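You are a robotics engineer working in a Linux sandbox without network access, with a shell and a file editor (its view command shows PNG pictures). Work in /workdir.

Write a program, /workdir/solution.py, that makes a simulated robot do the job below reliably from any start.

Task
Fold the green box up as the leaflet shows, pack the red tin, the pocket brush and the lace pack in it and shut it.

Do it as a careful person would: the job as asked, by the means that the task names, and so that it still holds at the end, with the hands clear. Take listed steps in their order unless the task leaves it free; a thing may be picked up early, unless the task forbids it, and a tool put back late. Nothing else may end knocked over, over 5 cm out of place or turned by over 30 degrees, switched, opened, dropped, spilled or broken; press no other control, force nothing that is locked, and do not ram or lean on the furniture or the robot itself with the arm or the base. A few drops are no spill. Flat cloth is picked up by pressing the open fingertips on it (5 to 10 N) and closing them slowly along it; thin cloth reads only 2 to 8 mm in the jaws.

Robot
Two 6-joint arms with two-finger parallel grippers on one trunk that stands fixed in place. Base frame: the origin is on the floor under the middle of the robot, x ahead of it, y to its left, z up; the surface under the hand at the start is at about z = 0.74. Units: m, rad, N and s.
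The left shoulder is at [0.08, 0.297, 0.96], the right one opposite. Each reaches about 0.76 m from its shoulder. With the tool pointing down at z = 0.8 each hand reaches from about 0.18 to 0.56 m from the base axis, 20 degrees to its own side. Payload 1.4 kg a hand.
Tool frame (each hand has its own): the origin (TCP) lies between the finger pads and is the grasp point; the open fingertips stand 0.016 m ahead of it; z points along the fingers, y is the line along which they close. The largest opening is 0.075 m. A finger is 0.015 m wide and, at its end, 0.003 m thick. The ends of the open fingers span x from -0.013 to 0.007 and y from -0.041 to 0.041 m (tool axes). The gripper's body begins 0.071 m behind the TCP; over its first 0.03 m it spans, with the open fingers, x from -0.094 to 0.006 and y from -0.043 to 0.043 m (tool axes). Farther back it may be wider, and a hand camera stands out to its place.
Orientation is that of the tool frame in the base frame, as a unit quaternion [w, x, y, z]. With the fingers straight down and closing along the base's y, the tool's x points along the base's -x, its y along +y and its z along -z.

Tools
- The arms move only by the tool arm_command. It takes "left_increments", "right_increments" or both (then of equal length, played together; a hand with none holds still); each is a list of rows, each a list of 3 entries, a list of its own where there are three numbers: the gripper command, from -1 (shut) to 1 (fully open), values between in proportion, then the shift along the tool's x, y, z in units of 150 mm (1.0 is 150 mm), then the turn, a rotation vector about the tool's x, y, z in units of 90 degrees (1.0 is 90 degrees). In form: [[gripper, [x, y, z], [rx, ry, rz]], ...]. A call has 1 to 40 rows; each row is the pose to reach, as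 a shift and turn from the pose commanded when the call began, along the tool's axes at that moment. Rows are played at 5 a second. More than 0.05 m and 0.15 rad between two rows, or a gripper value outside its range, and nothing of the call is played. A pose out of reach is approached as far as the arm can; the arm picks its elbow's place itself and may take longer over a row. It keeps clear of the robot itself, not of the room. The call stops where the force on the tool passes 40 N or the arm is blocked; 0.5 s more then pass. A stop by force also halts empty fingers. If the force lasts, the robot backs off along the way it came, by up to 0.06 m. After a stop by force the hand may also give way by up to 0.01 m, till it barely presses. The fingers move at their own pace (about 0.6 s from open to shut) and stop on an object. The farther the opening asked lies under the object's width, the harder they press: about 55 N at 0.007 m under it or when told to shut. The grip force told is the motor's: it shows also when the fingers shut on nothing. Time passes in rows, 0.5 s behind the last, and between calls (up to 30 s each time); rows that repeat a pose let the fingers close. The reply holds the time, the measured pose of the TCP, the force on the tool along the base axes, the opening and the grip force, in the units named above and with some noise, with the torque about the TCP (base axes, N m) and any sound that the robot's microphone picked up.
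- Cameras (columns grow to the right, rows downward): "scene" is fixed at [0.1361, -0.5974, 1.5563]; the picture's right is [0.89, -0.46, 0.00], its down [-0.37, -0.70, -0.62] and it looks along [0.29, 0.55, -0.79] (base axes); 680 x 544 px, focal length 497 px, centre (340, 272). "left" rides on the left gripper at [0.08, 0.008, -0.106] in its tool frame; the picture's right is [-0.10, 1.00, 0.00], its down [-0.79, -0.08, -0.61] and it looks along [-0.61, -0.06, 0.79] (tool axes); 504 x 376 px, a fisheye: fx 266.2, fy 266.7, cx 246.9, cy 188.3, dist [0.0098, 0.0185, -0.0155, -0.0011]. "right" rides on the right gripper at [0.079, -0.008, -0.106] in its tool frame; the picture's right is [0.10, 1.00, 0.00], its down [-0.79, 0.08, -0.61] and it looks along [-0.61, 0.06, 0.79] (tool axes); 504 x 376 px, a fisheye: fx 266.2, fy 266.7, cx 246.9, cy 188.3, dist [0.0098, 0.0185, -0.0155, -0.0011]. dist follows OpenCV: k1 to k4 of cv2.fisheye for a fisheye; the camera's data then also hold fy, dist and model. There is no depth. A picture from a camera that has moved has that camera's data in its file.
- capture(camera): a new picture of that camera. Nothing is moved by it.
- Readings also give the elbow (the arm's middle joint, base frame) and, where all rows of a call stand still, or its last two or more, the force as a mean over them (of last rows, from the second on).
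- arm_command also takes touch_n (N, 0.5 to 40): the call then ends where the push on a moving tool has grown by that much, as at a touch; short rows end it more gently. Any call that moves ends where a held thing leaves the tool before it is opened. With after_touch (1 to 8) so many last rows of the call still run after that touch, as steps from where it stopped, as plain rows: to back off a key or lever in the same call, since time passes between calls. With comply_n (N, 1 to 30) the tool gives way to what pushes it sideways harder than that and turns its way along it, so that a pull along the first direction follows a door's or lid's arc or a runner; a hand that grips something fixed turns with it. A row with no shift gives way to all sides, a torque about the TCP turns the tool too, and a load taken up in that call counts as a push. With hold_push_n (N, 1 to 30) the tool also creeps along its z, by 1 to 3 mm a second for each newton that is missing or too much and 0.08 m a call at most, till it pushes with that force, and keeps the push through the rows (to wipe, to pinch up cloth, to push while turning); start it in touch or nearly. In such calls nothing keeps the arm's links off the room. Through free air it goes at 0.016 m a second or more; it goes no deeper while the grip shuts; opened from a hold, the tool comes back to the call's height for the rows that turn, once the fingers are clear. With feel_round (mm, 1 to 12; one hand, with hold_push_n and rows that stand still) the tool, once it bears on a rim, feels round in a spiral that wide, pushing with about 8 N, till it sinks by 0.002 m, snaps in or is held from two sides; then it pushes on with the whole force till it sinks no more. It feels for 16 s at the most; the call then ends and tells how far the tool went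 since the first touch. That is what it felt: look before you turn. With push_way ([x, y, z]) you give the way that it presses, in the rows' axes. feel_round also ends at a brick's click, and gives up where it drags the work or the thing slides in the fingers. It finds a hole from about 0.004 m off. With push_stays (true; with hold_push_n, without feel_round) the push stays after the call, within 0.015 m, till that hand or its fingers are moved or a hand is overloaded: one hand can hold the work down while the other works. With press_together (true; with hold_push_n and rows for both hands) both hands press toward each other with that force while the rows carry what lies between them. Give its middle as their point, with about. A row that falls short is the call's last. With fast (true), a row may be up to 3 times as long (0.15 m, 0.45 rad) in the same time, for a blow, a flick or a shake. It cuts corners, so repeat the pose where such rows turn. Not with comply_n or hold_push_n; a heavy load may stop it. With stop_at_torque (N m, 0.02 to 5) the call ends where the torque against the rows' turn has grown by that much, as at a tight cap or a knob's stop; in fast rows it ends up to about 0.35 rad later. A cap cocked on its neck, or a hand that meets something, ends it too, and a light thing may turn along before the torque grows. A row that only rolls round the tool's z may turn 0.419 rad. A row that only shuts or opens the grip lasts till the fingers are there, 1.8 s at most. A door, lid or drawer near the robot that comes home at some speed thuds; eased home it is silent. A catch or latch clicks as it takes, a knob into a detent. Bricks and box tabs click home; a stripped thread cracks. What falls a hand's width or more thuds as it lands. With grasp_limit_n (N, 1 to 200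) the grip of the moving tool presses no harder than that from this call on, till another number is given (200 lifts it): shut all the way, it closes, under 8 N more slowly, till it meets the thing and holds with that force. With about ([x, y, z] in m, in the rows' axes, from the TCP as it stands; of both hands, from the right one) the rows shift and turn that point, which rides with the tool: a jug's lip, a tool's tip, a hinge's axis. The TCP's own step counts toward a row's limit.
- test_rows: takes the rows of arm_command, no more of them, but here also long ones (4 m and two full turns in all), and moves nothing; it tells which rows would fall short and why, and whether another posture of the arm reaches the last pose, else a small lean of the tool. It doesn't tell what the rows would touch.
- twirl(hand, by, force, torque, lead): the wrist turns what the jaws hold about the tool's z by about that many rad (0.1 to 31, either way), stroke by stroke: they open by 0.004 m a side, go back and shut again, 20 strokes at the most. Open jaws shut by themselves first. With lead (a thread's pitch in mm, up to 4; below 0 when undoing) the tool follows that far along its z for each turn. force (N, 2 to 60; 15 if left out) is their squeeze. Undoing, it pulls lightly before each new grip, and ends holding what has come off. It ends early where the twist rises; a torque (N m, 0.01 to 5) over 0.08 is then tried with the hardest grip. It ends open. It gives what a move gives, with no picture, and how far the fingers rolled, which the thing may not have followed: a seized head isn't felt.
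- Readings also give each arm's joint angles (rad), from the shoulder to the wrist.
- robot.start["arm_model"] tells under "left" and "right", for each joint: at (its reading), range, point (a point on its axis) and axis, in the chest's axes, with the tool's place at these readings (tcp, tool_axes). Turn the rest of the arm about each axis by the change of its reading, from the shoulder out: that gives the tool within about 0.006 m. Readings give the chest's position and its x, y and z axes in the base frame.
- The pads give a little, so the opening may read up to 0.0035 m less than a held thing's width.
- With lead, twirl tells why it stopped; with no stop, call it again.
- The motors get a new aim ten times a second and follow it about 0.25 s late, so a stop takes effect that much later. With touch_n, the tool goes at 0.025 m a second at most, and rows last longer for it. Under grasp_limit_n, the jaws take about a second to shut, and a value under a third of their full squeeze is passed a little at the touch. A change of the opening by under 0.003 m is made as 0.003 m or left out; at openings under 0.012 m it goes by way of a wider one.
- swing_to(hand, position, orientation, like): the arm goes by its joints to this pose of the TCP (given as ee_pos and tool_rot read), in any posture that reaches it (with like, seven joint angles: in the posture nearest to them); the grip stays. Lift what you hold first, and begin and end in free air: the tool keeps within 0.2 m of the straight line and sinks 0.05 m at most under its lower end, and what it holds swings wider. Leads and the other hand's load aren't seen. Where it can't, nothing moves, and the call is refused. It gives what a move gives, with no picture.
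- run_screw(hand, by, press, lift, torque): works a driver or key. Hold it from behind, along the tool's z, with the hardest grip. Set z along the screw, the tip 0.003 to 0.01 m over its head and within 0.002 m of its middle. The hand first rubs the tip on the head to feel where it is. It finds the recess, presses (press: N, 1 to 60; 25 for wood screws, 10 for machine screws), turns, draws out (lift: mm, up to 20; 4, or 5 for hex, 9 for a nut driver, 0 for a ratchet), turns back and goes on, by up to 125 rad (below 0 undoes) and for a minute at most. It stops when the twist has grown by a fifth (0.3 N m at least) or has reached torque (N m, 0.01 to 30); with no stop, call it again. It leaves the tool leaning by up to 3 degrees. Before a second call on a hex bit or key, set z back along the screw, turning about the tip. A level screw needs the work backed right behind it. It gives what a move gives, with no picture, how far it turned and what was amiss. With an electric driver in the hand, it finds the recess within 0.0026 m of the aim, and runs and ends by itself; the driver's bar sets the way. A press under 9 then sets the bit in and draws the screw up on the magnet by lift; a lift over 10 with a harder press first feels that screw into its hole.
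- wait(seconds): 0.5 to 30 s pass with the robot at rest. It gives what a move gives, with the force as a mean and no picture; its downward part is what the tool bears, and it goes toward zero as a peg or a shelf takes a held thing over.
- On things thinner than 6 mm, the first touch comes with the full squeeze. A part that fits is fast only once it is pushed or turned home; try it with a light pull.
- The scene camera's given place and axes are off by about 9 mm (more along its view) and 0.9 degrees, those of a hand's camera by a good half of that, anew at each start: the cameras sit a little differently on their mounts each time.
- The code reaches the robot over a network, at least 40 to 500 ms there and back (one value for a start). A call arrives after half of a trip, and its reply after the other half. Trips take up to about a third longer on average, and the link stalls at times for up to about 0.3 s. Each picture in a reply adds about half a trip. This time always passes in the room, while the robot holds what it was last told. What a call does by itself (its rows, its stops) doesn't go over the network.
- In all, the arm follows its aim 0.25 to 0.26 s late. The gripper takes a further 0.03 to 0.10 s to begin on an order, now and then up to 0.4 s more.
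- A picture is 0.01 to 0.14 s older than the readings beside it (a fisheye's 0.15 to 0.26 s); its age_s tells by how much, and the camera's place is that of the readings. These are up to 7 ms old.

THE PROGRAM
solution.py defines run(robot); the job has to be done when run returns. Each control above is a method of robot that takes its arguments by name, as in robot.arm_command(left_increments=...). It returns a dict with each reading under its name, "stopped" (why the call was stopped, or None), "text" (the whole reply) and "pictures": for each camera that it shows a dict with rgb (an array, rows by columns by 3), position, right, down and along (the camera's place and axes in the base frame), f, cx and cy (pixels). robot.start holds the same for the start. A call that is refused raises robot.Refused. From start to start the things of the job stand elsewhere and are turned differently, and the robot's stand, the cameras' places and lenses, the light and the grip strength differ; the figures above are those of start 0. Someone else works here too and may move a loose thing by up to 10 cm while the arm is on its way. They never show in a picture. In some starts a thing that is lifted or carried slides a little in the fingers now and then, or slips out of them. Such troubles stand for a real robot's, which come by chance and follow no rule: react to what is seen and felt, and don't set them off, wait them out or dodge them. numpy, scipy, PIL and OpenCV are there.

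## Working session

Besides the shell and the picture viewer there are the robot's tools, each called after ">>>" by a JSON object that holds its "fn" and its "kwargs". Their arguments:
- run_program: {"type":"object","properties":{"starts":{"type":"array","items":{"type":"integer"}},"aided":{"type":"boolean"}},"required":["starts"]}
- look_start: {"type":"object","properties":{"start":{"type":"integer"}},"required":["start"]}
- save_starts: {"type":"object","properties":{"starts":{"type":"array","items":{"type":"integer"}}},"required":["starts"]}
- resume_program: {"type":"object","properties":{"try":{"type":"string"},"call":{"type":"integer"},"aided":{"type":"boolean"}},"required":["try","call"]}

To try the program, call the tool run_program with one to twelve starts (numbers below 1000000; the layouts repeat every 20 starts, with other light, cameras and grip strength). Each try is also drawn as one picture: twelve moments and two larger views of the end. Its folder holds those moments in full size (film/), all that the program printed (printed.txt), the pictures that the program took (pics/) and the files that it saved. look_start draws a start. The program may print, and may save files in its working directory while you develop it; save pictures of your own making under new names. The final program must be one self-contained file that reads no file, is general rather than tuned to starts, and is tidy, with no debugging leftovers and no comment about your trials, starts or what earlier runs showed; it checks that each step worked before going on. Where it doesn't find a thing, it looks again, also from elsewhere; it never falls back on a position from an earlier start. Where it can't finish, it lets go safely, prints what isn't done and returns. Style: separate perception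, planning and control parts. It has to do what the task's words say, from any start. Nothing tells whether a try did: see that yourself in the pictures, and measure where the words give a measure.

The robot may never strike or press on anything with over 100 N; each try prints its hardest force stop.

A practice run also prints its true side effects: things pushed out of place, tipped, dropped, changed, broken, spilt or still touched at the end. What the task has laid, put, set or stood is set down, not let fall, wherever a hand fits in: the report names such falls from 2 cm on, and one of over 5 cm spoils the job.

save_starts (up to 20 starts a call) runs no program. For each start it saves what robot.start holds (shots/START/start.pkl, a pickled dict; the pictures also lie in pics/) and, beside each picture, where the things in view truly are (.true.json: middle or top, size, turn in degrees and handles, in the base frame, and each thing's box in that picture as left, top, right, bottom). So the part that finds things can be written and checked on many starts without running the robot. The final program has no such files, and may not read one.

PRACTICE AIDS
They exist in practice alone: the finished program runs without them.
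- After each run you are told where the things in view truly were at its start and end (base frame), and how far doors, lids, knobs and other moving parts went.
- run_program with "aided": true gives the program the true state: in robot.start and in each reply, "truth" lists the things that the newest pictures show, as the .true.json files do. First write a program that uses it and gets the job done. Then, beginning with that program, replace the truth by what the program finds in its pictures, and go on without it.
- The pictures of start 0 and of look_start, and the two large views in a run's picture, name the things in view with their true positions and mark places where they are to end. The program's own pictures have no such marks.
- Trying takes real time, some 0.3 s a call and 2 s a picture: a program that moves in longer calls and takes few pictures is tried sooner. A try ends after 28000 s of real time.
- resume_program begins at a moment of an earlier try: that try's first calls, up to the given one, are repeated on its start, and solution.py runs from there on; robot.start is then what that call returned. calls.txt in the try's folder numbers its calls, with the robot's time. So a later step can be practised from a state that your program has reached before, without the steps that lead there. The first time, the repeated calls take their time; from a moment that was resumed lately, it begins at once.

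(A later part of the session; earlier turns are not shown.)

```bash
cd /workdir && cat src/d_vision.py
```

```text
# =============================================================================
# Perception
# =============================================================================

FINGERTIP_MARKS = np.array([[6.4, -39, 16], [6.4, 39, 16]]) * MM


class View:
    """One picture with its lens and the best known pose of its camera."""

    def __init__(self, picture, name, tint=None):
        self.name, self.rgb = name, np.asarray(picture["rgb"])
        u, _, vt = np.linalg.svd(np.column_stack([picture["right"], picture["down"], picture["along"]]))
        self.given = self.pose = Pose(picture["position"], u @ vt)
        self.focal = np.array([picture["f"], picture.get("fy", picture["f"])], float)
        self.centre = np.array([picture["cx"], picture["cy"]], float)
        self.lens = np.array(picture["dist"], float) if picture.get("model") == "fisheye" else None
        self.doubt = (0.02, 0.08)
        self.read = None
        self.blocked = np.zeros(self.rgb.shape[:2], np.float32)
        self.balance(self.table_tint() if tint is None else tint)

    def balance(self, tint):
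        """Takes a colour cast out of the picture."""
        self.tint, self.colour = tint, (self.rgb / tint).astype(np.float32)
        r, g, b = self.colour.transpose(2, 0, 1)
        self.green = cv2.GaussianBlur(np.minimum(g - r, 2 * (g - b)) / (g + r + 14), (0, 0), 0.7)
        self.bright = cv2.GaussianBlur(np.ascontiguousarray(g), (0, 0), 0.6)

    def table_tint(self):
        """The colour in which the grey table shows."""
        pixels = self.project(grid((0.27, 0.6), (-0.55, 0.3), 0.01, TABLE_Z))
        colours = sample(self.rgb.astype(np.float32), pixels[self.shows(pixels)]) + 1
        tints = colours / colours[:, 1:2]
        tints = tints[(colours[:, 1] > 60) & (tints[:, 0] > 0.86) & (tints[:, 2] > 0.72)]
        return np.median(tints, axis=0) if len(tints) > 30 else np.ones(3)

    def stretch(self, angle):
        a2 = angle * angle
        return 1 + a2 * (self.lens[0] + a2 * (self.lens[1] + a2 * (self.lens[2] + a2 * self.lens[3])))

    def project(self, points, pose=None):
        pose = pose or self.pose
        q = (np.asarray(points, float) - pose.p) @ pose.R
        if self.lens is None:
            return q[..., :2] / np.maximum(q[..., 2:], 1e-3) * self.focal + self.centre
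        r = np.linalg.norm(q[..., :2], axis=-1) + 1e-12
        angle = np.minimum(np.arctan2(r, q[..., 2]), 1.5)
        return q[..., :2] * (angle * self.stretch(angle) / r)[..., None] * self.focal + self.centre

    def rays(self, pixels):
        m = (np.asarray(pixels, float) - self.centre) / self.focal
        r = np.linalg.norm(m, axis=-1) + 1e-12
        angle = np.arctan(r) if self.lens is None else np.minimum(r, 1.5)
        for _ in range(0 if self.lens is None else 5):
            angle = np.minimum(r / self.stretch(angle), 1.5)
        return np.concatenate([m * (np.sin(angle) / r)[..., None], np.cos(angle)[..., None]], -1) @ self.pose.R.T

    def block(self, centres, radii, own=False):
        """Marks the parts of the picture that some balls hide."""
        if own:
            kept = np.r_[:FINGER_COUNT + 15]
            centres, radii = centres[kept], radii[kept] + np.where(kept < FINGER_COUNT, 2 * MM, 5 * MM)
        ring = np.radians(np.arange(0, 360, 30))
        ring = np.outer(np.cos(ring), self.pose.R[:, 0]) + np.outer(np.sin(ring), self.pose.R[:, 1])
        rims = self.project(centres[:, None] + ring * radii[:, None, None]).astype(np.int32)
        ahead = (centres - self.pose.p) @ self.pose.R[:, 2] > radii
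        half = FINGER_COUNT // 2
        groups = [np.r_[:half], np.r_[half:2 * half], np.r_[2 * half:2 * half + 12]]
        groups += [np.r_[k - 1, k] for k in range(2 * half + 13, len(centres)) if k != 2 * half + 18]
        for group in groups:
            if ahead[group].any():
                cv2.fillConvexPoly(self.blocked, cv2.convexHull(rims[group[ahead[group]]].reshape(-1, 2)), 1.0)

    def shows(self, pixels, border=4):
        height, width = self.blocked.shape
        inside = np.all((pixels > border) & (pixels < np.array([width, height]) - 1 - border), -1)
        if self.lens is not None:
            inside &= np.linalg.norm((pixels - self.centre) / self.focal, axis=-1) < 1.06
        return inside & (sample(self.blocked, pixels) < 0.5)


def grid(xs, ys, step, z):
    x, y = np.meshgrid(np.arange(*xs, step), np.arange(*ys, step), indexing="ij")
    return np.stack([x, y, np.full(x.shape, z)], -1)


def sample(image, pixels):
    flat = np.asarray(pixels, np.float32).reshape(-1, 2)
    if not len(flat):
        return np.zeros(pixels.shape[:-1] + image.shape[2:], image.dtype)
    grid = np.resize(flat, (-(-len(flat) // 1024), 1024, 2))
    values = cv2.remap(image, grid[..., 0], grid[..., 1], cv2.INTER_LINEAR, borderMode=cv2.BORDER_REPLICATE)
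    return values.reshape((-1,) + image.shape[2:])[:len(flat)].reshape(pixels.shape[:-1] + image.shape[2:])


def find_fingertips(views):
    """Pixels of the two open fingertips, from pictures of one hand over changing backgrounds."""
    bright = np.percentile([view.bright for view in views], 85, axis=0).astype(np.float32)
    tips = []
    for u, v in np.round(views[0].project(views[0].read(FINGERTIP_MARKS), views[0].given)).astype(int):
        window = cv2.resize(bright[v - 35:v + 45, u - 45:u + 45], None, fx=4, fy=4, interpolation=cv2.INTER_CUBIC)
        dark = window < 0.55 * np.percentile(window, 5) + 0.45 * np.median(window[:80])
        _, labels, stats, _ = cv2.connectedComponentsWithStats(dark.astype(np.uint8))
        finger = labels == 1 + stats[1:, cv2.CC_STAT_AREA].argmax()
        top = np.flatnonzero(finger.sum(1) >= 8)[0]
        tips.append([(np.flatnonzero(finger[top + 8]).mean() + 0.5) / 4 - 45.5 + u, top / 4 - 35.5 + v])
    return np.array(tips)


class Outline:
    """Points on the box's edges in one view, matched to what the picture shows.

    Against the room an edge is a step from green to something else; against the box a cut edge is a brown line.
    """

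    def __init__(self, view, box, reach):
        frames, parts = box.frames(), []
        for k, (name, frame) in enumerate(frames.items()):
            xyz, out = EDGES[name]
            eye = frame.inverse()(view.pose.p)
            facing, side = np.sum((eye - xyz) * out, 1) / np.sum((eye - xyz) ** 2, 1), UP * np.sign(eye[2])
            rim = xyz + np.outer(np.where(facing > 0, -0.5 * MM, 1.5 * MM), side)
            parts.append((np.full(len(xyz), k), rim, xyz, frame(rim), frame(xyz), CUT[name] * facing * CARD * view.focal[0],
                          (out + np.outer(np.where(facing > 0, -0.1, 0.1), side)) @ frame.R.T,
                          out[:, [1, 0, 2]] * [-1, 1, 0] @ frame.R.T))
        panel, rim, middle, rims, middles, cut_width, outward, along = map(np.concatenate, zip(*parts))
        pixels = view.project(rims)
        tangent = view.project(rims + along * MM) - pixels
        normal = tangent[:, ::-1] * [1, -1] / (np.linalg.norm(tangent, axis=1)[:, None] + 1e-9)
        normal *= np.where(np.sum(normal * (view.project(rims + outward * MM) - pixels), 1) < 0, -1, 1)[:, None]

        def depth(chosen, aside):
            return box.depths(view.pose.p, view.rays(pixels[chosen] + normal[chosen] * aside), frames)

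        steps = np.flatnonzero(view.shows(pixels))
        lines = steps[(cut_width[steps] > 1.2) & (middles[steps, 2] > TABLE_Z + 9 * MM)]
        for aside in (1.5, 4.0, 7.0):
            steps = steps[np.isinf(depth(steps, aside)) & view.shows(pixels[steps] + normal[steps] * aside)]
        lines = np.setdiff1d(lines, steps)
        pixels[lines] = view.project(middles[lines])
        for aside in (-4.0, 4.0):
            behind = depth(lines, aside) - np.linalg.norm(middles[lines] - view.pose.p, axis=1)
            lines = lines[np.isfinite(behind) & (behind > -8 * MM)]
        kept = np.r_[steps, lines]
        found, shift = np.hstack([self.find_steps(view, pixels[steps], normal[steps], reach),
                                  self.find_lines(view, pixels[lines], normal[lines], reach)])
        found = found > 0
        self.view, self.expected, self.panel = view, panel[kept], panel[kept[found]]
        self.local, self.normal = np.vstack([rim[steps], middle[lines]])[found], normal[kept[found]]
        self.target = pixels[kept[found]] + self.normal * shift[found, None]

    @staticmethod
    def find_steps(view, pixels, normal, reach):
        """The step from green to anything else that lies nearest along each normal."""
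        steps = np.arange(-reach - 3, reach + 3.1, 0.5)
        green, rows = sample(view.green, pixels[:, None] + normal[:, None] * steps[:, None]), np.arange(len(pixels))
        drop = np.where((green[:, :-6] > 0.12) & (green[:, 6:] < 0.1), green[:, :-6] - green[:, 6:], 0)
        drop *= np.exp(-0.5 * (steps[3:-3] / reach) ** 2)
        best = drop.argmax(1)
        window = best[:, None] + np.arange(6)
        weight = np.maximum(green[:, :-1] - green[:, 1:], 0)[rows[:, None], window] ** 2 + 1e-12
        shift = np.sum(weight * (steps[window] + 0.25), 1) / weight.sum(1) + 0.5
        edge = pixels + normal * shift[:, None]
        lit = sample(view.bright, edge + normal * 3.5) > 0.55 * sample(view.bright, edge - normal * 2)
        return (drop[rows, best] > 0.08) & lit & view.shows(edge + normal * 2), shift

    @staticmethod
    def find_lines(view, pixels, normal, reach):
        """The thin line between green faces that lies nearest along each normal."""
        steps = np.arange(-reach - 4, reach + 4.1, 0.5)
        green, rows = sample(view.green, pixels[:, None] + normal[:, None] * steps[:, None]), np.arange(len(pixels))
        flanks = np.minimum(np.minimum(green[:, :-16], green[:, 16:]), 0.17)
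        dip = np.where(flanks > 0.07, flanks - green[:, 8:-8], 0) * np.exp(-0.5 * (steps[8:-8] / reach) ** 2)
        best = dip.argmax(1)
        window = best[:, None] + np.arange(3, 14)
        weight = np.maximum(flanks[rows, best, None] - green[rows[:, None], window], 0) ** 2 + 1e-12
        return dip[rows, best] > 0.05, np.sum(weight * steps[window], 1) / weight.sum(1)

    def linearise(self, box, free):
        """Pixel errors and their slopes by the box's pose, the free hinges and the camera's pose."""
        frames, view = box.frames(), self.view
        R = np.array([frame.R for frame in frames.values()])[self.panel]
        points = np.einsum("nij,nj->ni", R, self.local) + np.array([frame.p for frame in frames.values()])[self.panel]
        pixels = view.project(points)
        slope = np.column_stack([np.sum((view.project(points + step) - pixels) * self.normal, 1) / 1e-5
                                 for step in np.eye(3) * 1e-5])
        by_box = [slope, np.cross(points - box.pose.p, slope)]
        for name in free:
            moved = np.array([name in hinges_above(other) for other in frames])[self.panel]
            frame, panel = frames[name], PANELS[name]
            by_box.append((np.cross(points - frame(panel.pivot), slope) @ frame.R @ panel.axis * moved)[:, None])
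        by_camera = -np.hstack([slope, np.cross(points - view.pose.p, slope)])
        return np.sum((pixels - self.target) * self.normal, 1), np.hstack(by_box), by_camera


class Fit:
    """Adjusts a box (and, a little, the cameras) until its outline lies on the edges in the views."""

    def __init__(self, views, box, slide, hinges=None, reaches=(16, 10, 6, 4, 3), tip=1e-4):
        hinges = hinges or {}
        self.views, self.free = [copy.copy(view) for view in views], list(hinges)
        spread = np.r_[slide, slide, tip / 10, tip, tip, slide * 8, np.radians(list(hinges.values())),
                       np.repeat([view.doubt for view in views], 3)]
        own = 6 + len(hinges)
        x = np.zeros(len(spread))

        def apply():
            self.box = Box(box.pose.nudged(x[:6]), box.angles | {
                name: box.angles[name] + math.degrees(change) for name, change in zip(hinges, x[6:own])})
            for k, view in enumerate(self.views):
                view.pose = views[k].pose.nudged(x[own + 6 * k:own + 6 * k + 6])

        apply()
        for reach in reaches:
            self.outlines = [Outline(view, self.box, reach) for view in self.views]
            noise = max(reach / 5, 0.5)
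            for _ in range(3):
                self.information, gradient, self.errors = np.diag(spread ** -2.0), x / spread ** 2, []
                for k, outline in enumerate(self.outlines):
                    error, by_box, by_camera = outline.linearise(self.box, self.free)
                    slopes = np.zeros((len(error), len(x)))
                    slopes[:, :own], slopes[:, own + 6 * k:own + 6 * k + 6] = by_box, by_camera
                    weighted = slopes.T / (2 * noise * (1 + (error / noise) ** 2)) ** 2
                    self.information += weighted @ slopes
                    gradient += weighted @ error
                    self.errors.append(error)
                x = x - np.linalg.solve(self.information, gradient)
                apply()
        self.covariance = np.linalg.inv(self.information)
        self.doubt = dict(zip(hinges, np.degrees(np.sqrt(np.diag(self.covariance)[6:own]))))
        hits = sum(np.bincount(outline.panel[abs(error) < 1.5], minlength=len(PANELS))
                   for outline, error in zip(self.outlines, self.errors))
        seen = sum(np.bincount(outline.expected, minlength=len(PANELS)) for outline in self.outlines)
        self.matched, self.expected, self.score = hits.sum(), seen.sum(), hits.sum() - 0.4 * seen.sum()
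        self.hits, self.misfits = dict(zip(PANELS, hits)), [name for name, a, b in zip(PANELS, hits, seen) if a < 0.6 * b - 3]


def search_box(views, box):
    """The box at the coarse pose, within a hand's breadth of its own, at which it covers the green in the pictures."""
    frames, pose = box.frames(), box.pose
    within, without = (np.vstack([frame(EDGES[name][0][::3] + EDGES[name][1][::3] * out) for name, frame in frames.items()])
                       for out in (-7 * MM, 9 * MM))
    shifts = grid((-0.14, 0.141), (-0.14, 0.141), 0.01, 0).reshape(-1, 1, 3)
    best = (-np.inf, pose)
    for yaw in range(-42, 43, 6):
        turned, scores = Pose.hinge(pose.p, UP * math.radians(yaw)), 0
        for view in views:
            free = without[np.isinf(box.depths(view.pose.p, without - view.pose.p, frames))]
            for points, weight in ((within, 1), (free, -1.5)):
                scores += weight * votes([view], turned(points) + shifts, lambda view: (view.green > 0.1) - 0.5).sum(1)
        best = max(best, (scores.max(), (turned @ pose).shifted(shifts[scores.argmax(), 0])), key=lambda found: found[0])
    return Box(best[1], box.angles)


def track(views, guesses, hinges):
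    """The best fit of the box after some hinges were worked on, starting from guesses and searching where they fail."""
    def fit(box, slide=0.008, reaches=(16, 10, 6, 4, 3)):
        loose = {name: 3 for name in HINGES if abs(box.angles[name]) > 8} | dict.fromkeys(hinges, 12)
        return Fit(views, box, slide, loose, reaches)

    def better(*fits):
        return max(fits, key=lambda found: found.score - 3 * (found is not fits[0]))

    best = fit(guesses[0])
    if best.misfits:
        best = better(best, *map(fit, guesses[1:]))
    if best.matched < 0.65 * best.expected:
        best = better(best, fit(search_box(views, guesses[0])))
    for name in HINGES:
        if set(best.misfits) & set(family(name) if name in hinges else [name]) or name in hinges and best.hits[name] < 5:
            starts = range(-45 if PANELS[name].parent in (("side", 1), ("side", -1)) else 0, 106, 15)
            other = better(best, *[fit(best.box.folded({name: angle}), 0.002, (10, 5, 3)) for angle in starts])
            best = best if other is best else fit(other.box, reaches=(6, 4, 3))
    return best


def calibrate(views, blank):
    """Both arms' errors and the blank's pose, from hand pictures of the flat blank."""
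    sights, marks = [], []
    for view in views:
        fit = Fit([view], blank, 1e-5, reaches=(40, 30, 24, 16, 10, 6, 4, 3))
        if fit.matched >= 50 and fit.matched > 0.45 * fit.expected:
            noise = fit.covariance[6:, 6:] + np.diag([0.5 * MM] * 3 + [0.002] * 3) ** 2
            sights.append((view, Posture(view.name, view.read), blank.pose.inverse() @ fit.views[0].pose,
                           np.linalg.cholesky(np.linalg.inv(noise)).T))
    for hand in HANDS:
        own = [view for view in views if view.name == hand]
        if sum(sight[0].name == hand for sight in sights) < 3:
            raise Failure("the %s hand's camera does not see the blank well enough" % hand)
        marks.append((own[0], find_fingertips(own)))

    def unpack(x):
        return ({hand: Calibration(hand, Calibration.MEAN + x[16 * k:16 * k + 16] * Calibration.SPREAD)
                 for k, hand in enumerate(HANDS)},
                blank.pose.nudged(np.r_[x[32:34] * 0.03, x[34] * MM, 0, 0, x[35] * 0.1]))

    def residuals(x):
        arms, pose = unpack(x)
        out = [x]
        for view, posture, seen, weight in sights:
            arm = arms[view.name]
            camera = arm.true(view.read, posture) @ arm.mount(view.read.inverse() @ view.given)
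            out.append(weight @ camera.minus(pose @ seen))
        for view, tips in marks:
            mount = arms[view.name].mount(view.read.inverse() @ view.given)
            out.append((view.project(FINGERTIP_MARKS, mount) - tips).ravel() / 0.5)
        return np.concatenate(out)

    solution = least_squares(residuals, np.zeros(36), max_nfev=6)
    solution = least_squares(residuals, solution.x, loss="soft_l1", f_scale=2.0, max_nfev=6)
    arms, pose = unpack(solution.x)
    return arms, Box(pose), float(np.sqrt(np.mean(solution.fun ** 2)))


def match_shape(ground, evidence, inside, yaws):
    """The place and yaw at which a shape covers the most evidence on a grid, and its mean evidence there."""
    cell, spectrum = ground[1, 0, 0] - ground[0, 0, 0], np.fft.rfft2(evidence)
    offsets = np.stack(np.meshgrid(*[np.fft.fftfreq(size, 1 / (size * cell)) for size in evidence.shape], indexing="ij"), -1)
    best = (-np.inf, None)
    for yaw in yaws:
        shape = inside(offsets @ turn(UP, yaw)[:2, :2])
        score = np.fft.irfft2(spectrum * np.conj(np.fft.rfft2(shape)), evidence.shape) / np.sum(shape > 0)
        if score.max() > best[0]:
            best = (score.max(), Pose.planar(*ground[np.unravel_index(score.argmax(), score.shape)], yaw))
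    return best


def votes(views, ground, judge):
    """What the views that show each point of a grid say about it, added up."""
    total = np.zeros(ground.shape[:-1])
    for view in views:
        pixels = view.project(ground)
        seen = view.shows(pixels) & ((ground - view.pose.p) @ view.pose.R[:, 2] > 0.05)
        total += seen * sample(judge(view).astype(np.float32), pixels)
    return total


def search_blank(views):
    """A coarse pose of the flat blank, or None."""
    def inside(points):
        near, shape = np.linalg.norm(points, axis=-1) < 0.37, np.zeros(points.shape[:-1])
        shape[near] = np.min([panel.beyond(points[near]) for panel in PANELS.values()], 0) < 2 * MM
        return shape

    ground = grid((-0.36, 1.175), (-0.84, 0.695), 0.006, TABLE_Z)
    evidence = votes(views, ground, lambda view: np.where(view.green > 0.12, 1.0, np.where(view.bright > 70, -0.6, -0.05)))
    score, pose = match_shape(ground, evidence, inside, range(0, 360, 4))
    return Box(pose) if score > 0.5 else None


def find_board(views):
    """The pose of the top of the wooden board on which the goods lie, or None."""
    def coloured(view):
        red, blue = view.colour[..., 0], view.colour[..., 2]
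        return np.where((abs(red - blue) > 0.13 * (red + blue + 20)) & (view.green < 0.05), 1.0, -0.7)

    ground = grid((0.0, 1.023), (-0.42, 0.603), 0.004, TABLE_Z + BOARD[2])
    score, pose = match_shape(ground, np.clip(votes(views, ground, coloured), -1, 1),
                              lambda points: np.all(abs(points) < BOARD[:2] / 2 - [0, BOARD_LABEL / 2], -1), range(0, 180, 3))
    return pose if score > 0.35 else None


def find_leaflet(views):
    """The middle of the leaflet's foot (x into the sheet, z up along it), found by its rows of green figures; or None."""
    columns = (152, 55, -43, -146)
    figures = [(y, z) for y in columns for z in (140, 227)] + [(105, 55), (-93, 46)]
    gaps = [(y, z) for y in (103, 5, -93) for z in (165, 255)] + [(y, 50) for y in (175, 25, -30, -160)]
    step, across = 6 * MM, np.arange(-110, 111)
    heights = sorted({z for _, z in figures + gaps})
    sheet = np.array([[(0, y * step, z * MM) for y in across] for z in heights])
    planes = [Pose.planar(x, -0.15, TABLE_Z, yaw) @ Pose(R=turn((0, 1, 0), LEAFLET_LEAN))
              for x in np.arange(0.45, 0.85, 0.008) for yaw in range(-36, 37, 4)]
    evidence = votes(views, np.array([plane(sheet) for plane in planes]), lambda view: np.where(view.green > 0.04, 1.0, -1.0))

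    def mean(spots):
        return np.mean([np.roll(evidence[:, heights.index(z)], -round(y * MM / step), 1) for y, z in spots], 0)

    scores = (mean(figures) - mean(gaps))[:, 35:-35]
    plane, shift = np.unravel_index(scores.argmax(), scores.shape)
    return planes[plane] @ Pose((0, across[35 + shift] * step, 0)) if scores.max() > 2.0 else None
```

```bash
cd /workdir && cat src/i_job.py src/h_control.py
```

```text
# =============================================================================
# The job
# =============================================================================

# Where the box is best worked on (x, y, yaw) with its lid to the right; turned or mirrored if the lid lies to the left.
WALL_STATION, FRONT_STATION, LID_STATION = (0.378, -0.215, 195), (0.37, -0.08, 170), (0.39, -0.10, 178)
PARKED = {"left": Pose((0.22, 0.46, 0.99), turn(UP, 40) @ DOWN), "right": Pose((0.17, -0.53, 0.99), turn(UP, -55) @ DOWN)}
COMFORT = 0.5


class Job:
    def __init__(self, robot):
        self.arms = Arms(robot)
        self.cameras, self.planner = Cameras(self.arms), Planner(self.arms)
        self.station, self.board = WALL_STATION, None

    @property
    def box(self):
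        return self.planner.box

    # ----- moving about

    def go(self, hand, way, margin=0.015):
        for _ in range(3):
            if not self.arms.travel(hand, self.planner.transit(hand, way, margin)):
                return
        raise Failure("the %s hand's way is blocked" % hand)

    def park(self, *hands):
        for hand in hands:
            if np.linalg.norm(self.arms.pose(hand).p - PARKED[hand].p) > 0.04:
                self.go(hand, Way(PARKED[hand], MAX_GAP))

    def look_from(self, hand, target, bearing, **stance):
        way = self.planner.viewpoint(hand, target, bearing, **stance)
        if way is None:
            return []
        self.park(other(hand))
        if self.arms.travel(hand, self.planner.transit(hand, way)):
            return []
        self.arms.move({hand: [way]})
        return [self.cameras.look(hand)]

    # ----- finding things

    def survey(self):
        """Finds the blank, calibrates both arms and the scene camera on it, and maps what stands near."""
        first = [self.cameras.view(name, picture) for name, picture in self.arms.robot.start["pictures"].items()]
        self.planner.set_box(search_blank(first) or Box(Pose((0, 0, 0))))
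        self.park(*HANDS)
        scene = self.cameras.look("scene")
        blank = search_blank([scene]) or search_blank(first + [scene])
        if blank is None:
            raise Failure("the flat box is nowhere to be seen")
        self.planner.set_box(blank)
        self.map_table(first + [scene])
        views = [view for hand in HANDS for view in self.circle(hand)]
        for hand in HANDS:
            self.cameras.tints[hand] = np.median([view.tint for view in views if view.name == hand], axis=0)
        for view in views:
            view.balance(self.cameras.tints[view.name])
        calibration, blank, _ = calibrate(views, blank)
        self.arms.recalibrate(calibration)
        self.planner.set_box(blank)
        self.cameras.scene = Fit([scene], blank, 1e-5, reaches=(24, 16, 10, 6, 4, 3)).views[0].pose
        self.cameras.tints["scene"] = scene.tint
        for view in views + [scene]:
            self.cameras.place(view)
        self.map_table([scene] + views)

    def circle(self, hand):
        """Pictures of the blank in many postures of one arm."""
        spots = sorted((self.box.at(0, y, 0) for y in (-110, 0, 130, 220)), key=lambda spot: np.linalg.norm(spot - ARM_BASE[hand]))
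        views = []
        for k, (roll, lean, pitch, distance) in enumerate(((-80, -15, 0, 0.27), (-70, 12, 15, 0.22), (0, 20, 20, 0.3),
                                                           (5, -15, 0, 0.23), (75, -20, 10, 0.3), (80, 15, 0, 0.24))):
            for spot in spots[k % 3::-1]:
                heading = math.degrees(math.atan2(*(spot - ARM_BASE[hand])[1::-1]))
                seen = self.look_from(hand, spot, heading + roll, lean=lean, pitch=pitch, distance=distance)
                views += seen
                if seen:
                    break
        return views

    def map_table(self, views):
        self.board, leaflet = find_board(views), find_leaflet(views)
        if self.board:
            self.planner.slabs["board"] = Slab(self.board.shifted(-UP * BOARD[2] / 2), BOARD + [0, BOARD_LABEL, 0])
            self.planner.slabs["goods"] = Slab(self.board.shifted(UP * 0.011), (0.095, 0.25, 0.022))
        if leaflet:
            self.planner.slabs["leaflet"] = Slab(leaflet @ Pose((0.045, 0, LEAFLET[1] / 2 - 0.03)), (0.1, *(LEAFLET + [0.02, 0.08])))

    def observe(self, hand, hinges, expected=None):
        """Looks at the box, from more sides if need be, until its model fits the pictures."""
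        expected = expected or self.box
        self.planner.set_box(expected, self.box)
        target = np.mean([expected.at(0, 0, 20)] + [expected.crease(name).p for name in hinges[:2]], axis=0)
        ahead, views = wrap(2 * expected.pose.yaw()) / 2, []
        for eye, bearing in ((hand, 0), (hand, 60), (hand, -60), (other(hand), 0), (other(hand), -60), (other(hand), 60)):
            seen = self.look_from(eye, target, ahead + bearing)
            views += seen + ([self.cameras.look("scene")] if seen and not views else [])
            box = self.track(views, expected, hinges) if seen else None
            if box:
                self.planner.set_box(box)
                return
        raise Failure("the box cannot be made out")

    # ----- doing one step

    def perform(self, plan):
        """Carries out a plan. Returns False if the box was no longer where the plan has it."""
        hand, helper, strokes = plan.hand, other(plan.hand), plan.strokes
        self.park(hand if plan.pin else helper)
        first, approach = (helper, plan.pin) if plan.pin else (hand, strokes)
        self.go(first, approach[0].ways[0])
        if not self.in_place(first):
            return False
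        stopped, pinned = None, len(strokes)
        if plan.pin:
            stopped, pinned = self.arms.play(helper, plan.pin[:2]), plan.option.pins.during.stop or pinned
            self.go(hand, strokes[0].ways[0])
        stopped = stopped or self.arms.play(hand, strokes[:pinned])
        if plan.pin:
            self.arms.play(helper, plan.pin[2:])
        if stopped or self.arms.play(hand, strokes[pinned:]):
            self.arms.let_go(hand)
        return True

    def slide(self, goal):
        """Slides the box to a pose by one of its standing sides, in stages if need be."""
        for _ in range(5):
            if np.linalg.norm(goal.minus(self.box.pose) * [1, 1, 0, 0, 0, 0.15]) < 0.014:
                return
            stages = [self.box.pose.towards(goal, share) for share in (1.0, 0.6, 0.35, 0.2)]
            plans = ((stage, self.planner.plan(drag_action(self.box, stage), least)) for least in (0.5, 0.2) for stage in stages)
            stage, plan = next((found for found in plans if found[1]), (None, None))
            if plan is None:
                return
            self.observe(plan.hand, SIDES, Box(stage, self.box.angles) if self.perform(plan) else None)

    def station_pose(self):
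        x, y, yaw = self.station
        if self.box.pose.R[0, 0] > 0:
            y, yaw = (y, yaw - 180) if self.station == WALL_STATION else (-y, 180 - yaw)
        return Pose.planar(x, y, TABLE_Z, yaw)

    def move_to(self, station):
        self.station = station
        self.slide(next(self.planner.places(self.station_pose()), self.box.pose))

    def prepare(self, make, avoid=()):
        """Plans an action, first sliding the box to a better place for it if that is needed and possible."""
        def fresh():
            action = make(self.box)
            for index in avoid:
                action.options[index % len(action.options)].penalty += 0.3
            return action

        for _ in range(2):
            action = fresh()
            plan = self.planner.plan(action, 0.05)
            best, goal = plan.worth + 0.1 if plan else -np.inf, None
            if best >= COMFORT + 0.1 or not handles(self.box):
                break
            for pose in itertools.islice(self.planner.places(self.station_pose()), 500):
                there = self.planner.plan(action, max(best, 0.2), pose, enough=0.85)
                if there and there.worth > best:
                    best, goal = there.worth, pose
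                if best >= COMFORT + 0.2:
                    break
            if goal is None:
                break
            self.slide(goal)
        else:
            plan = self.planner.plan(fresh(), 0.05)
        if plan is None:
            raise Failure("neither hand can reach to %s" % action.name)
        return plan

    def work(self, what, done, make, hinges, tries=4):
        """Repeats an action, differently if it did not help, until it has had its effect."""
        failed = {}
        for _ in range(tries):
            if done():
                return
            before = self.box.angles[hinges[0]]
            plan = self.prepare(make, failed.get(make(self.box).name, ()))
            performed = self.perform(plan)
            self.observe(plan.hand, hinges, self.box.folded(plan.outcome) if performed else None)
            if performed and self.box.angles[hinges[0]] < before + 4:
                failed.setdefault(plan.action.name, []).append(plan.action.options.index(plan.option))
        if not done():
            raise Failure("%s: it stands at %.0f degrees" % (what, self.box.angles[hinges[0]]))

    def crease(self, name, least):
        self.work("folding the " + title(name), lambda: self.box.angles[name] >= least,
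                  lambda box: crease_action(box, name), family(name), 8)

    # ----- the steps

    def raise_sides(self):
        def ease(name):
            plan = self.planner.plan(crease_action(self.box, name))
            return plan.worth if plan else -1

        first, second = sorted(SIDES, key=ease, reverse=True)
        self.crease(first, 56)
        self.move_to(WALL_STATION)
        self.crease(second, 86)
        self.crease(first, 86)

    def turn_ears(self):
        for name in BACK_EARS + FRONT_EARS:
            self.work("turning in the " + title(name), lambda: self.box.angles[name] >= 74,
                      lambda box: ear_action(box, name), [name, PANELS[name].parent])

    def roll_front(self):
        self.crease("inner", 14)
        self.station = FRONT_STATION
        self.work("rolling the front wall over", lambda: self.box.angles["rim"] + self.box.angles["inner"] > 165,
                  roll_action, ["inner", "rim", "front"] + FRONT_EARS)
        plan = self.prepare(seat_action)
        self.perform(plan)
        self.observe(plan.hand, FRONT)

    def crease_lid(self):
        self.move_to(LID_STATION)
        self.crease("flap", 62)
        for name in WINGS:
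            self.crease(name, 88)

    def raise_back(self):
        self.work("lifting the lid", lambda: self.box.angles["back"] >= 11, lift_action, LID[:3] + BACK_EARS)
        self.work("raising the back wall", lambda: self.box.angles["back"] >= 30, raise_action, LID[:3] + BACK_EARS)

    def pack(self):
        self.planner.slabs.pop("goods", None)
        for name in GOODS:
            self.pack_item(name)

    def packed(self, name):
        x, y, z = self.box.pose.inverse()(self.planner.slabs[name].pose.p) / MM
        return abs(x) < 80 and abs(y) < 72 and z < 40

    def plan_transfer(self, name):
        """The best pair of a grip on an item and a way to set it down in the box with that grip."""
        item, action, best = self.planner.slabs[name], pick_action(name, self.planner.slabs[name]), (-np.inf, None, None)
        for option in sorted(action.options, key=lambda option: option.penalty):
            taking = self.planner.plan(Action("pick", [option], action.touched), max(best[0] + option.penalty, 0.15))
            if taking:
                grip = taking.strokes[1].ways[0].pose.inverse() @ item.pose
                setting = self.planner.plan(put_action(self.box, name, taking.hand, grip), 0.05)
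                worth = min(taking.worth, setting.worth if setting else -1)
                if worth > best[0]:
                    best = (worth, taking, grip)
        return best

    def holding(self, hand, name):
        return abs(self.arms.gap(hand) - GOODS[name][1] + 2 * MM) < 6 * MM

    def pack_item(self, name):
        for _ in range(7):
            self.find_goods(name)
            if self.packed(name):
                return
            item = self.planner.slabs[name]
            worth, taking, grip = self.plan_transfer(name)
            if taking is None:
                hand = min(HANDS, key=lambda hand: np.linalg.norm(item.pose.p - ARM_BASE[hand]))
                beyond = np.linalg.norm((item.pose.p - ARM_BASE[hand])[:2]) - 0.535
                taking = self.planner.plan(rake_action(name, item, hand, max(beyond, 0.02)), 0.05)
                if taking is None:
                    raise Failure("the %s is out of reach" % name)
            elif worth < 0.1:
                self.prepare(lambda box: put_action(box, name, taking.hand, grip))
            hand = taking.hand
            self.park(other(hand))
            self.go(hand, taking.strokes[0].ways[0])
            if not self.still_there(hand, name):
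                continue
            if self.arms.play(hand, taking.strokes) or grip and not self.set_down(hand, name, grip):
                self.arms.let_go(hand)
        raise Failure("the %s does not get into the box" % name)

    def set_down(self, hand, name, grip):
        del self.planner.slabs[name]
        setting = self.planner.plan(put_action(self.box, name, hand, grip), -0.2)
        if not setting or not self.holding(hand, name):
            return False
        self.go(hand, setting.strokes[0].ways[0], 0.04)
        if not self.holding(hand, name):
            return False
        self.planner.slabs[name] = Slab(setting.strokes[1].ways[0].pose @ grip, GOODS[name])
        return not self.arms.play(hand, setting.strokes)

    def shut(self):
        for name in GOODS:
            self.planner.slabs.pop(name)
        self.work("shutting the lid", lambda: self.box.angles["lid"] + self.box.angles["back"] > 174, shut_action,
                  ["lid", "back", "flap"], 3)


def title(name):
    return name if isinstance(name, str) else name[0]


def run(robot):
    job = Job(robot)
    steps = [("finding the box", job.survey), ("sides up", job.raise_sides), ("ears in", job.turn_ears),
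             ("front wall", job.roll_front), ("flap and wings", job.crease_lid), ("back wall", job.raise_back),
             ("packing", job.pack), ("shutting", job.shut)]
    for count, (_, step) in enumerate(steps):
        try:
            step()
        except (Failure, robot.Refused) as trouble:
            print("Stopped: %s. Not done: %s." % (trouble, ", ".join(name for name, _ in steps[count:])))
            break
    job.park(*HANDS)


# =============================================================================
# Control
# =============================================================================

class Arms:
    """Both arms, moved by true tool poses in the base frame."""

    def __init__(self, robot):
        self.robot, self.reply = robot, robot.start
        self.calibration = {hand: Calibration(hand) for hand in HANDS}
        self.commanded = {hand: self.read(hand) for hand in HANDS}
        self.way = {hand: Way(self.pose(hand), self.gap(hand)) for hand in HANDS}
        self.effort = {hand: np.zeros(3) for hand in HANDS}
        self.adrift, self.clicks = set(), 0

    def read(self, hand):
        return Pose.from_quaternion(self.reply[hand + "_ee_pos"], self.reply[hand + "_tool_rot"])

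    def pose(self, hand):
        return self.calibration[hand].true(self.read(hand))

    def gap(self, hand):
        return self.reply[hand + "_finger_gap"]

    def force(self, hand):
        return np.array(self.reply.get(hand + "_mean force", self.reply[hand + "_contact_force"]))

    def recalibrate(self, calibration):
        self.calibration = calibration
        for hand in HANDS:
            self.way[hand] = Way(calibration[hand].true(self.commanded[hand]), self.way[hand].opening)

    def command(self, hand, way, rounds=3):
        """The motor pose that holds a waypoint: the soft joints are wound up to give its wrench."""
        read = self.calibration[hand].read(way.pose, rounds)
        if not way.wrench.any():
            return read
        posture = Posture(hand, read)
        return posture.turned(read, posture.torques(way.wrench, read.p) / JOINT_STIFFNESS)

    def rows(self, hand, path):
        start = self.commanded[hand]
        return [[min(1.0, max(-1.0, 2 * way.opening / MAX_GAP - 1)), (start.R.T @ (pose.p - start.p) / 0.15).tolist(),
                 (rotation_vector(start.R.T @ pose.R) / (math.pi / 2)).tolist()] for pose, way in path]

    def interpolate(self, hand, ways, speed):
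        path = [(self.commanded[hand], self.way[hand])]
        for way in ways:
            begin = path[-1][1]
            changes = np.array([way.pose.minus(begin.pose), self.command(hand, way).minus(path[-1][0])])
            count = max(1, math.ceil(np.linalg.norm(changes[:, :3], axis=1).max() / (speed * MM) - 1e-6),
                        math.ceil(np.linalg.norm(changes[:, 3:], axis=1).max() / min(0.135, speed / 100)))
            for share in np.arange(1, count + 1) / count:
                between = Way(begin.pose.towards(way.pose, share), begin.opening + (way.opening - begin.opening) * share,
                              begin.wrench + (way.wrench - begin.wrench) * share)
                path.append((self.command(hand, between), between))
        return path[1:]

    def move(self, ways, speed=42, **options):
        """Moves the hands through their waypoints together. Returns why it stopped, if it did."""
        paths = {hand: self.interpolate(hand, own, speed) for hand, own in ways.items()}
        count = max(map(len, paths.values()))
        paths = {hand: path + path[-1:] * (count - len(path)) for hand, path in paths.items()}
        for first in range(0, count, 40):
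            part = {hand: path[first:first + 40] for hand, path in paths.items()}
            self.reply = self.robot.arm_command(
                **{hand + "_increments": self.rows(hand, path) for hand, path in part.items()}, **options)
            stopped, text, idle = self.reply["stopped"], self.reply["text"], dict(self.way)
            self.clicks += "".join(re.findall(r"heard:.*", text)).count("click")
            short = re.search(r"hand out of reach.*?row (\d+).*", text)
            for hand, path in part.items():
                self.commanded[hand], self.way[hand] = path[int(short[1]) - 1 if short else -1]
            if stopped or short:
                self.adrift.update(HANDS)
            for hand in HANDS if stopped else ():
                self.commanded[hand], self.way[hand] = self.read(hand), Way(self.pose(hand), self.way[hand].opening)
            slipped = re.search(r"stopped in row (\d+).*left the tool", text)
            if slipped and not short:
                left = {hand: [way for _, way in path[first + int(slipped[1]) - 1:]] for hand, path in paths.items()}
                return self.move({hand: [way] for hand, way in idle.items() if way.wrench.any()} | left, speed, **options)
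            if stopped or short:
                return stopped or short[0]
        return None

    def follow(self, hand, ways, speed, limit, settle=0.0, **options):
        """Moves a hand from waypoint to waypoint, adding the force (up to `limit`) that keeps its tips on the path."""
        tip = np.array(TIP) * MM
        for count, way in enumerate(ways + ways[-1:] * (6 if settle else 0)):
            stopped = self.move({hand: [way.pushing(self.effort[hand])]}, speed, **options)
            if stopped:
                return stopped
            goal = way.pose(tip)
            error = goal - self.pose(hand)(tip)
            spent = np.linalg.norm(self.effort[hand]) > 0.99 * limit
            if count >= len(ways) - 1 and (np.linalg.norm(error) < settle * MM or spent):
                break
            effort = self.effort[hand] + 0.8 * Posture(hand, self.read(hand)).stiffness(goal) @ error
            self.effort[hand] = effort * min(1.0, limit / np.linalg.norm(effort))
        return None

    def click_home(self, hand, ways, speed):
        """Moves a hand from waypoint to waypoint until both tabs have clicked."""
        for way in ways:
            stopped = None if self.clicks >= 2 else self.move({hand: [way, way]}, speed)
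            if stopped:
                return stopped
        return None

    def let_go(self, hand):
        """Eases a hand off whatever it holds or presses."""
        here = Way(self.pose(hand), min(self.gap(hand) + 0.02, MAX_GAP))
        self.move({hand: [here, here, here.backed(30), here.backed(40).raised(30)]}, 12, grasp_limit_n=200)

    def travel(self, hand, ways):
        """Moves a hand through free air, and makes sure of its commanded pose if that was in doubt."""
        stopped = self.move({hand: ways})
        pose = self.commanded[hand]
        if not stopped and (hand in self.adrift or np.linalg.norm(self.read(hand).p - pose.p) > 6 * MM):
            try:
                self.reply = self.robot.swing_to(hand=hand, position=pose.p.tolist(), orientation=pose.quaternion(),
                                                 like=list(self.reply[hand + "_joint angles"]))
                self.adrift.discard(hand)
            except self.robot.Refused:
                pass
        return stopped

    def wait(self, seconds):
        self.reply = self.robot.wait(seconds=seconds)

    def play(self, hand, strokes):
        """Plays strokes until one is stopped. Returns why, if one was."""
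        for stroke in strokes:
            if stroke.firm:
                stopped = self.follow(hand, stroke.ways, stroke.speed, stroke.firm, **stroke.options)
            elif stroke.until_click:
                stopped = self.click_home(hand, stroke.ways, stroke.speed)
            else:
                stopped, self.effort[hand] = self.move({hand: stroke.ways}, stroke.speed, **stroke.options), np.zeros(3)
            if stopped:
                return stopped
            if stroke.hold:
                self.wait(stroke.hold)
        return None


class Cameras:
    """Takes pictures, with what is known of each camera's place and colour cast."""

    def __init__(self, arms):
        self.arms, self.tints, self.scene = arms, {}, None

    def view(self, name, picture):
        view, arms = View(picture, name, self.tints.get(name)), self.arms
        if name in HANDS:
            view.read = arms.read(name)
        self.place(view)
        for hand in HANDS:
            view.block(*arm_balls(hand, arms.pose(hand), arms.gap(hand)), own=hand == name)
        return view

    def place(self, view):
        if view.name in HANDS:
            arm = self.arms.calibration[view.name]
            view.pose = arm.true(view.read) @ arm.mount(view.read.inverse() @ view.given)
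        if self.scene:
            view.pose, view.doubt = (view.pose, (MM, 0.004)) if view.name in HANDS else (self.scene, (MM, 0.001))

    def look(self, name):
        return self.view(name, self.arms.robot.capture(camera=name)["pictures"][name])
```

```bash
cd /workdir && cat dev/harness.py dev/tr.py dev/all.py dev/mk.sh dev/a8.py dev/sub.py
```

```text
import pickle, os, re, sys, time, glob
np.set_printoptions(precision=1,suppress=True,linewidth=200)
class Spy:
    """dev wrapper: prints unusual reply lines, collects truth"""
    def __init__(s,robot):
        s._r=robot; s.start=robot.start; s.Refused=robot.Refused; s.truth={}; s.n=0; s._note(robot.start)
    def _note(s,rep):
        for t in rep.get('truth') or []: s.truth[t['name']]=t
        s.fresh=[t['name'] for t in rep.get('truth') or []]
    def __getattr__(s,name):
        def f(**k):
            rep=getattr(s._r,name)(**k); s._note(rep); s.n+=1
            if name!='capture':
                for l in rep['text'].split('\n'):
                    if not re.match(r'(stops so far|left_|right_|chest|time_s|(left|right) joints allow)',l): log('  !',s.n,name,l[:200])
            return rep
        return f
def log(*a):
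    with open('log.txt','a') as f: print(*a,file=f)
def ckname(r): return '/workdir/ck/%.1f_%s.pkl'%(r['time_s'],'_'.join('%.3f'%v for v in r['left_ee_pos']+r['right_ee_pos']))
def enc(o):
    if isinstance(o,Pose): return ('Pose',o.p,o.R)
    if isinstance(o,Box): return ('Box',enc(o.pose),o.angles)
    if isinstance(o,Slab): return ('Slab',enc(o.pose),o.half*2)
    if isinstance(o,dict): return {k:enc(v) for k,v in o.items()}
    if isinstance(o,list): return [enc(v) for v in o]
    return o
def dec(o):
    if isinstance(o,tuple) and isinstance(o[0],str) and o[0] in('Pose','Box','Slab'): return Pose(o[1],o[2]) if o[0]=='Pose' else {'Box':Box,'Slab':Slab}[o[0]](dec(o[1]),o[2])
    if isinstance(o,dict): return {k:dec(v) for k,v in o.items()}
    if isinstance(o,list): return [dec(v) for v in o]
    return o
def overlay(view,box,name=None):
    im=np.ascontiguousarray(view.rgb[...,::-1]).copy(); im=cv2.resize(im,None,fx=1.5,fy=1.5)
    im[cv2.resize(view.blocked,None,fx=1.5,fy=1.5)>.5,0]+=40
    for n,f in box.frames().items():
        P=f(EDGES[n][0]); uv=view.project(P); d=np.linalg.norm(P-view.pose.p,axis=1); vis=box.depths(view.pose.p,(P-view.pose.p)/d[:,None])>d-.005
        for u,v in zip(uv,vis):
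            if v and abs(u).max()<2000: cv2.circle(im,(int((u[0]*1.5+.25)*16),int((u[1]*1.5+.25)*16)),16,(0,0,255),-1,shift=4)
    if name: cv2.imwrite(name,im)
    return im
NAMES={'front':'front wall','rim':'wall top','inner':'inner wall','back':'back wall','lid':'lid','flap':'lid flap'}
for _s,_n in((1,'right'),(-1,'left')): NAMES|={('side',_s):_n+' side',('front ear',_s):_n+' front ear',('back ear',_s):_n+' back ear',('wing',_s):_n+' lid wing'}
def tangles(robot):
    out={k:robot.truth['green box '+n]['now'] for k,n in NAMES.items() if 'green box '+n in robot.truth}
    for n,t in robot.truth.items():
        if 'flap' in n and 'now' in t: out['flap']=t['now']
    return out
def short(n): return n[:2] if isinstance(n,str) else ''.join(w[0] for w in n[0].split())+'+-'[n[1]<0]
def astr(a,ref=None): return ' '.join('%s%.0f'%(short(k),v) for k,v in a.items() if abs(v-(ref[k] if ref else 0))>1.5)
def pstr(p): return '(%.0f,%.0f,%.0f)'%(p.p[0]*1000,p.p[1]*1000,p.yaw()%360)
def encview(v): return {a:enc(b) if a!='blocked' else np.packbits(b>.5) for a,b in v.__dict__.items() if a in('name','given','pose','focal','centre','lens','doubt','read','blocked','tint')}|{'png':cv2.imencode('.png',v.rgb)[1]}
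def decview(d):
    v=View.__new__(View); v.__dict__.update(dec(d)); v.rgb=cv2.imdecode(d['png'],1); v.blocked=np.unpackbits(d['blocked']).reshape(v.rgb.shape[:2]).astype(np.float32); v.balance(v.tint); return v
def load(f):
    d=pickle.load(open(f,'rb')); vs=d.pop('views'); return dec(d)|{'views':[decview(v) for v in vs]}
STEPS='survey raise_sides turn_ears roll_front crease_lid raise_back pack shut'.split()
class Dev(Job):
    """logging, checkpoints and dumps"""
    def __init__(s,robot):
        s.robot=Spy(robot); super().__init__(s.robot); s.step=0; s.off=np.zeros(6); s.count=0; s.tag=''
    def save(s):
        A=s.arms; A.wait(.5)
        d=dict(cal={h:c.values for h,c in A.calibration.items()},cmd=enc(A.commanded),way={h:(enc(w.pose),w.opening,w.wrench) for h,w in A.way.items()},n=s.robot.n,truth=s.robot.truth,
               own=enc({k:v for k,v in s.__dict__.items() if k not in('robot','arms','cameras','planner')}),box=enc(s.box),slabs=enc(s.planner.slabs),tints=s.cameras.tints,scene=enc(s.cameras.scene),clicks=A.clicks)
        pickle.dump(d,open(ckname(A.reply),'wb')); return s.robot.n
    def restore(s,f=None):
        A=s.arms
        if f is None:
            if s.robot.start['time_s']<1: return
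            f=ckname(s.robot.start)
            if not os.path.exists(f):
                key=lambda n:np.array([float(v) for v in n[12:-4].split('_')]); f=min(glob.glob('/workdir/ck/*'),key=lambda n:np.abs((key(n)-key(f))*[.001,1,1,1,1,1,1]).sum()); print('nearest ck',f)
        d=pickle.load(open(f,'rb')); s.robot.n=d['n']; s.robot.truth=d['truth']; A.clicks=d['clicks']
        A.calibration={h:Calibration(h,v) for h,v in d['cal'].items()}; A.commanded=dec(d['cmd']); A.way={h:Way(dec(w[0]),*w[1:]) for h,w in d['way'].items()}
        s.__dict__.update(dec(d['own'])); s.planner.set_box(dec(d['box'])); s.planner.slabs=dec(d['slabs']); s.cameras.tints=d['tints']; s.cameras.scene=dec(d['scene'])
    def dump(s,kind,views,**k):
        s.count+=1; pickle.dump(enc(dict(tag=s.tag,true=tangles(s.robot),truth=s.robot.truth,off=s.off,slabs=s.planner.slabs,board=s.board)|k)|dict(views=[encview(v) for v in views]),open('%s%03d.pkl'%(kind,s.count),'wb'))
    def true_pose(s):
        tb=s.robot.truth['green box']; return Pose.planar(*tb['centre'][:2],.74,tb['yaw'])
    def map_table(s,views):
        if not s.cameras.scene: return super().map_table(views)
        if 'green box' in s.robot.truth: s.off=s.box.pose.minus(s.true_pose())
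        s.dump('sur',views,box=s.box); super().map_table(views); L=s.planner.slabs.get('leaflet')
        log('survey',len(views),'box',pstr(s.box.pose),'off',s.off*[1e3,1e3,1e3,57,57,57],'board',s.board and pstr(s.board),'leaflet',L and pstr(L.pose@Pose((-.045,0,-.1275))))
    def perform(s,plan):
        a=plan.option.arguments; s.tag='%s %s r%.2f p%.2f#%d%s'%(plan.action.name,plan.hand[0],plan.rating,plan.option.penalty,plan.action.options.index(plan.option),' pin' if plan.pin else '')
        return super().perform(plan)
    def observe(s,hand,hinges,expected=None):
        old=s.box; super().observe(hand,hinges,expected); d=(expected or old).pose.inverse()@s.box.pose; tb=s.robot.truth.get('green box',{})
        log('%d t%.0f o%d %s: %s | at %s d %s %.1f%s'%(s.save(),s.arms.reply['time_s'],s.count,s.tag,astr(s.box.angles,old.angles),pstr(s.box.pose),d.p[:2]*1000,d.yaw(),' TILT %s'%tb['tilt'] if tb.get('tilt',0)>1 else '')); s.tag=''
class Aided(Dev):
    def track(s,views,expected,hinges):
        if len(views)<3: return None
        f=Fit(views,Box(s.true_pose().nudged(s.off),expected.angles|tangles(s.robot)),.004); s.dump('obs',views,box=expected,hinges=hinges,fit=f.box); return f.box
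    def in_place(s,hand):
        v=s.cameras.look(hand); s.dump('app',[v],box=s.box); e=s.true_pose().nudged(s.off).minus(s.box.pose)
        if np.linalg.norm(e[:2])>.008: log('MOVED',e*1000); return False
        return True
    def true_item(s,name):
        t=s.robot.truth[name]; return Slab(Pose.planar(*(t['centre']+s.off[:3]),t['yaw']),GOODS[name])
    def find_goods(s,name):
        target=s.planner.slabs[name].pose.p if name in s.planner.slabs else s.board.p
        views=s.look_from('left',target,math.degrees(math.atan2(*(target-ARM_BASE['left'])[1::-1])))+[s.cameras.look('scene')]
        for n in GOODS:
            if n in s.robot.truth: s.planner.slabs[n]=s.true_item(n)
        s.dump('goo',views,box=s.box); log(s.save(),'goods',name,s.box.pose.inverse()(s.planner.slabs[name].pose.p)*1000,s.robot.truth[name]['tilt'])
    def still_there(s,hand,name):
        v=s.cameras.look(hand); s.dump('gap',[v],box=s.box); return np.linalg.norm(s.true_item(name).pose.p-s.planner.slabs[name].pose.p)<.004
    def plan_transfer(s,name):
        r=super().plan_transfer(name); log('transfer %.2f'%r[0],r[1] and r[1].option.arguments); return r
def drive(J,last='shut'):
    J.restore()
    try:
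        while J.step<=STEPS.index(last):
            getattr(J,STEPS[J.step])(); J.step+=1; log(J.save(),'DONE',STEPS[J.step-1],'t%.0f'%J.arms.reply['time_s'],astr(tangles(J.robot)))
    except Failure as e: log('FAILED',e); print('FAILED',STEPS[J.step],e)
    J.park(*HANDS); J.cameras.look('scene'); print('END',astr(tangles(J.robot)))
def peek(J,tag,h,frame,names,cam='scene'):
    J.cameras.look(cam); A=J.arms; I=frame.inverse(); o=np.array(TIP)*MM; P=A.pose(h)(o); t=tangles(J.robot)
    print(f"{tag} tip={I(P)*1000} lag={I.R@(P-A.way[h].pose(o))*1000} F={I.R@A.force(h)} gap={A.gap(h)*1000:.1f} eff={I.R@A.effort[h]}",*['%s %.0f'%(short(n),t[n]) for n in names])
exec(open('/workdir/dev/all.py').read())
N=int(sys.argv[1]); T=[]
for r in sys.argv[2:]:
    prev=None
    for f in sorted(glob.glob('/workdir/runs/%s/obs*.pkl'%r)):
        d=load(f); H=d['hinges']; prev=d.get('prev') or prev or Box(d['box'].pose); t=time.time()
        F=track(d['views'][:N],[d['box'],prev],H); T.append(time.time()-t); ref=d['fit']; tr=d['true']; e=ref.pose.inverse()@F.box.pose
        err={k:F.box.angles[k]-tr[k] for k in HINGES if k in tr and abs(ref.angles[k]-tr[k])<99}
        bad=[k for k in err if abs(err[k])>3 and (k in H or abs(err[k])>6)]; weak=[k for k in H if F.doubt[k]>2.5 or F.hits[k]<5]
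        if bad or np.linalg.norm(e.p)>.002 or abs(e.yaw())>.6 or F.matched<.7*F.expected:
            print(r[4:],f[-7:-4],d['tag'][:5],'%d/%d'%(F.matched,F.expected),e.p[:2]*1000,'%.1f'%e.yaw(),' '.join('%s%.0f%+.0f(%.1f,%d)'%(short(k),tr[k],err[k],F.doubt.get(k,0),F.hits[k]) for k in bad),'mis',*map(short,F.misfits))
        prev=ref
print(len(T),'mean %.1f max %.1f'%(np.mean(T),max(T)))
import glob
for f in sorted(glob.glob('/workdir/src/*.py'))+['/workdir/dev/harness.py']: exec(compile(open(f).read(),f,'exec'))
def offline(ck=None,cls=None,start=9):
    class R: start=None; Refused=Exception
    R.start=pickle.load(open('/workdir/shots/%d/start.pkl'%start,'rb')); J=(cls or Aided)(R())
    if ck is not None: J.restore(max(glob.glob('/workdir/ck/%s*'%ck),key=os.path.getmtime))
    return J
#!/bin/sh
cd /workdir; cat src/*.py dev/harness.py dev/$1.py > solution.py; python3 -m py_compile solution.py
exec(open('/workdir/dev/all.py').read())
def byn(run,n):
    t=[l.split()[1][1:] for l in open('/workdir/runs/%s/log.txt'%run) if l.startswith('%d t'%n)][0]
    for f in glob.glob('/workdir/ck/*'):
        if abs(float(os.path.basename(f).split('_')[0])-float(t))<1 and pickle.load(open(f,'rb'))['n']==n:
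            J=offline(); J.restore(f); return J
def detail(J,plan):
    P=J.planner; h=plan.hand
    for i,s in enumerate(plan.strokes):
        for w in s.ways[::max(1,len(s.ways)//5)]+s.ways[-1:]:
            c=J.arms.command(h,w); p=Posture(h,c); print(i,'margin %.2f clear %.0f self %.0f'%(p.margin,1000*P.clearance(h,w,plan.action.touched),1000*P.self_clearance(h,c,w.opening,None)),np.degrees(p.joints))
if __name__=='__main__':
  J=byn('049_start1',272); plan=J.planner.plan(ear_action(J.box,('front ear',-1)),.05); print(plan.rating,plan.option.penalty); detail(J,plan); print(J.box.pose.inverse()(plan.pin[1].ways[0].pose.p)*1000)
def sub(f,*pairs):
    f=f if '/' in f else '/workdir/src/'+f
    s=open(f).read()
    for a,b in pairs:
        assert a in s,(f,a)
        s=s.replace(a,b)
    open(f,'w').write(s)
def swap(f,start,end,new):
    f=f if '/' in f else '/workdir/src/'+f
    s=open(f).read(); i=s.index(start); j=s.index(end,i+1) if end else len(s)
    open(f,'w').write(s[:i]+new+s[j:])
```

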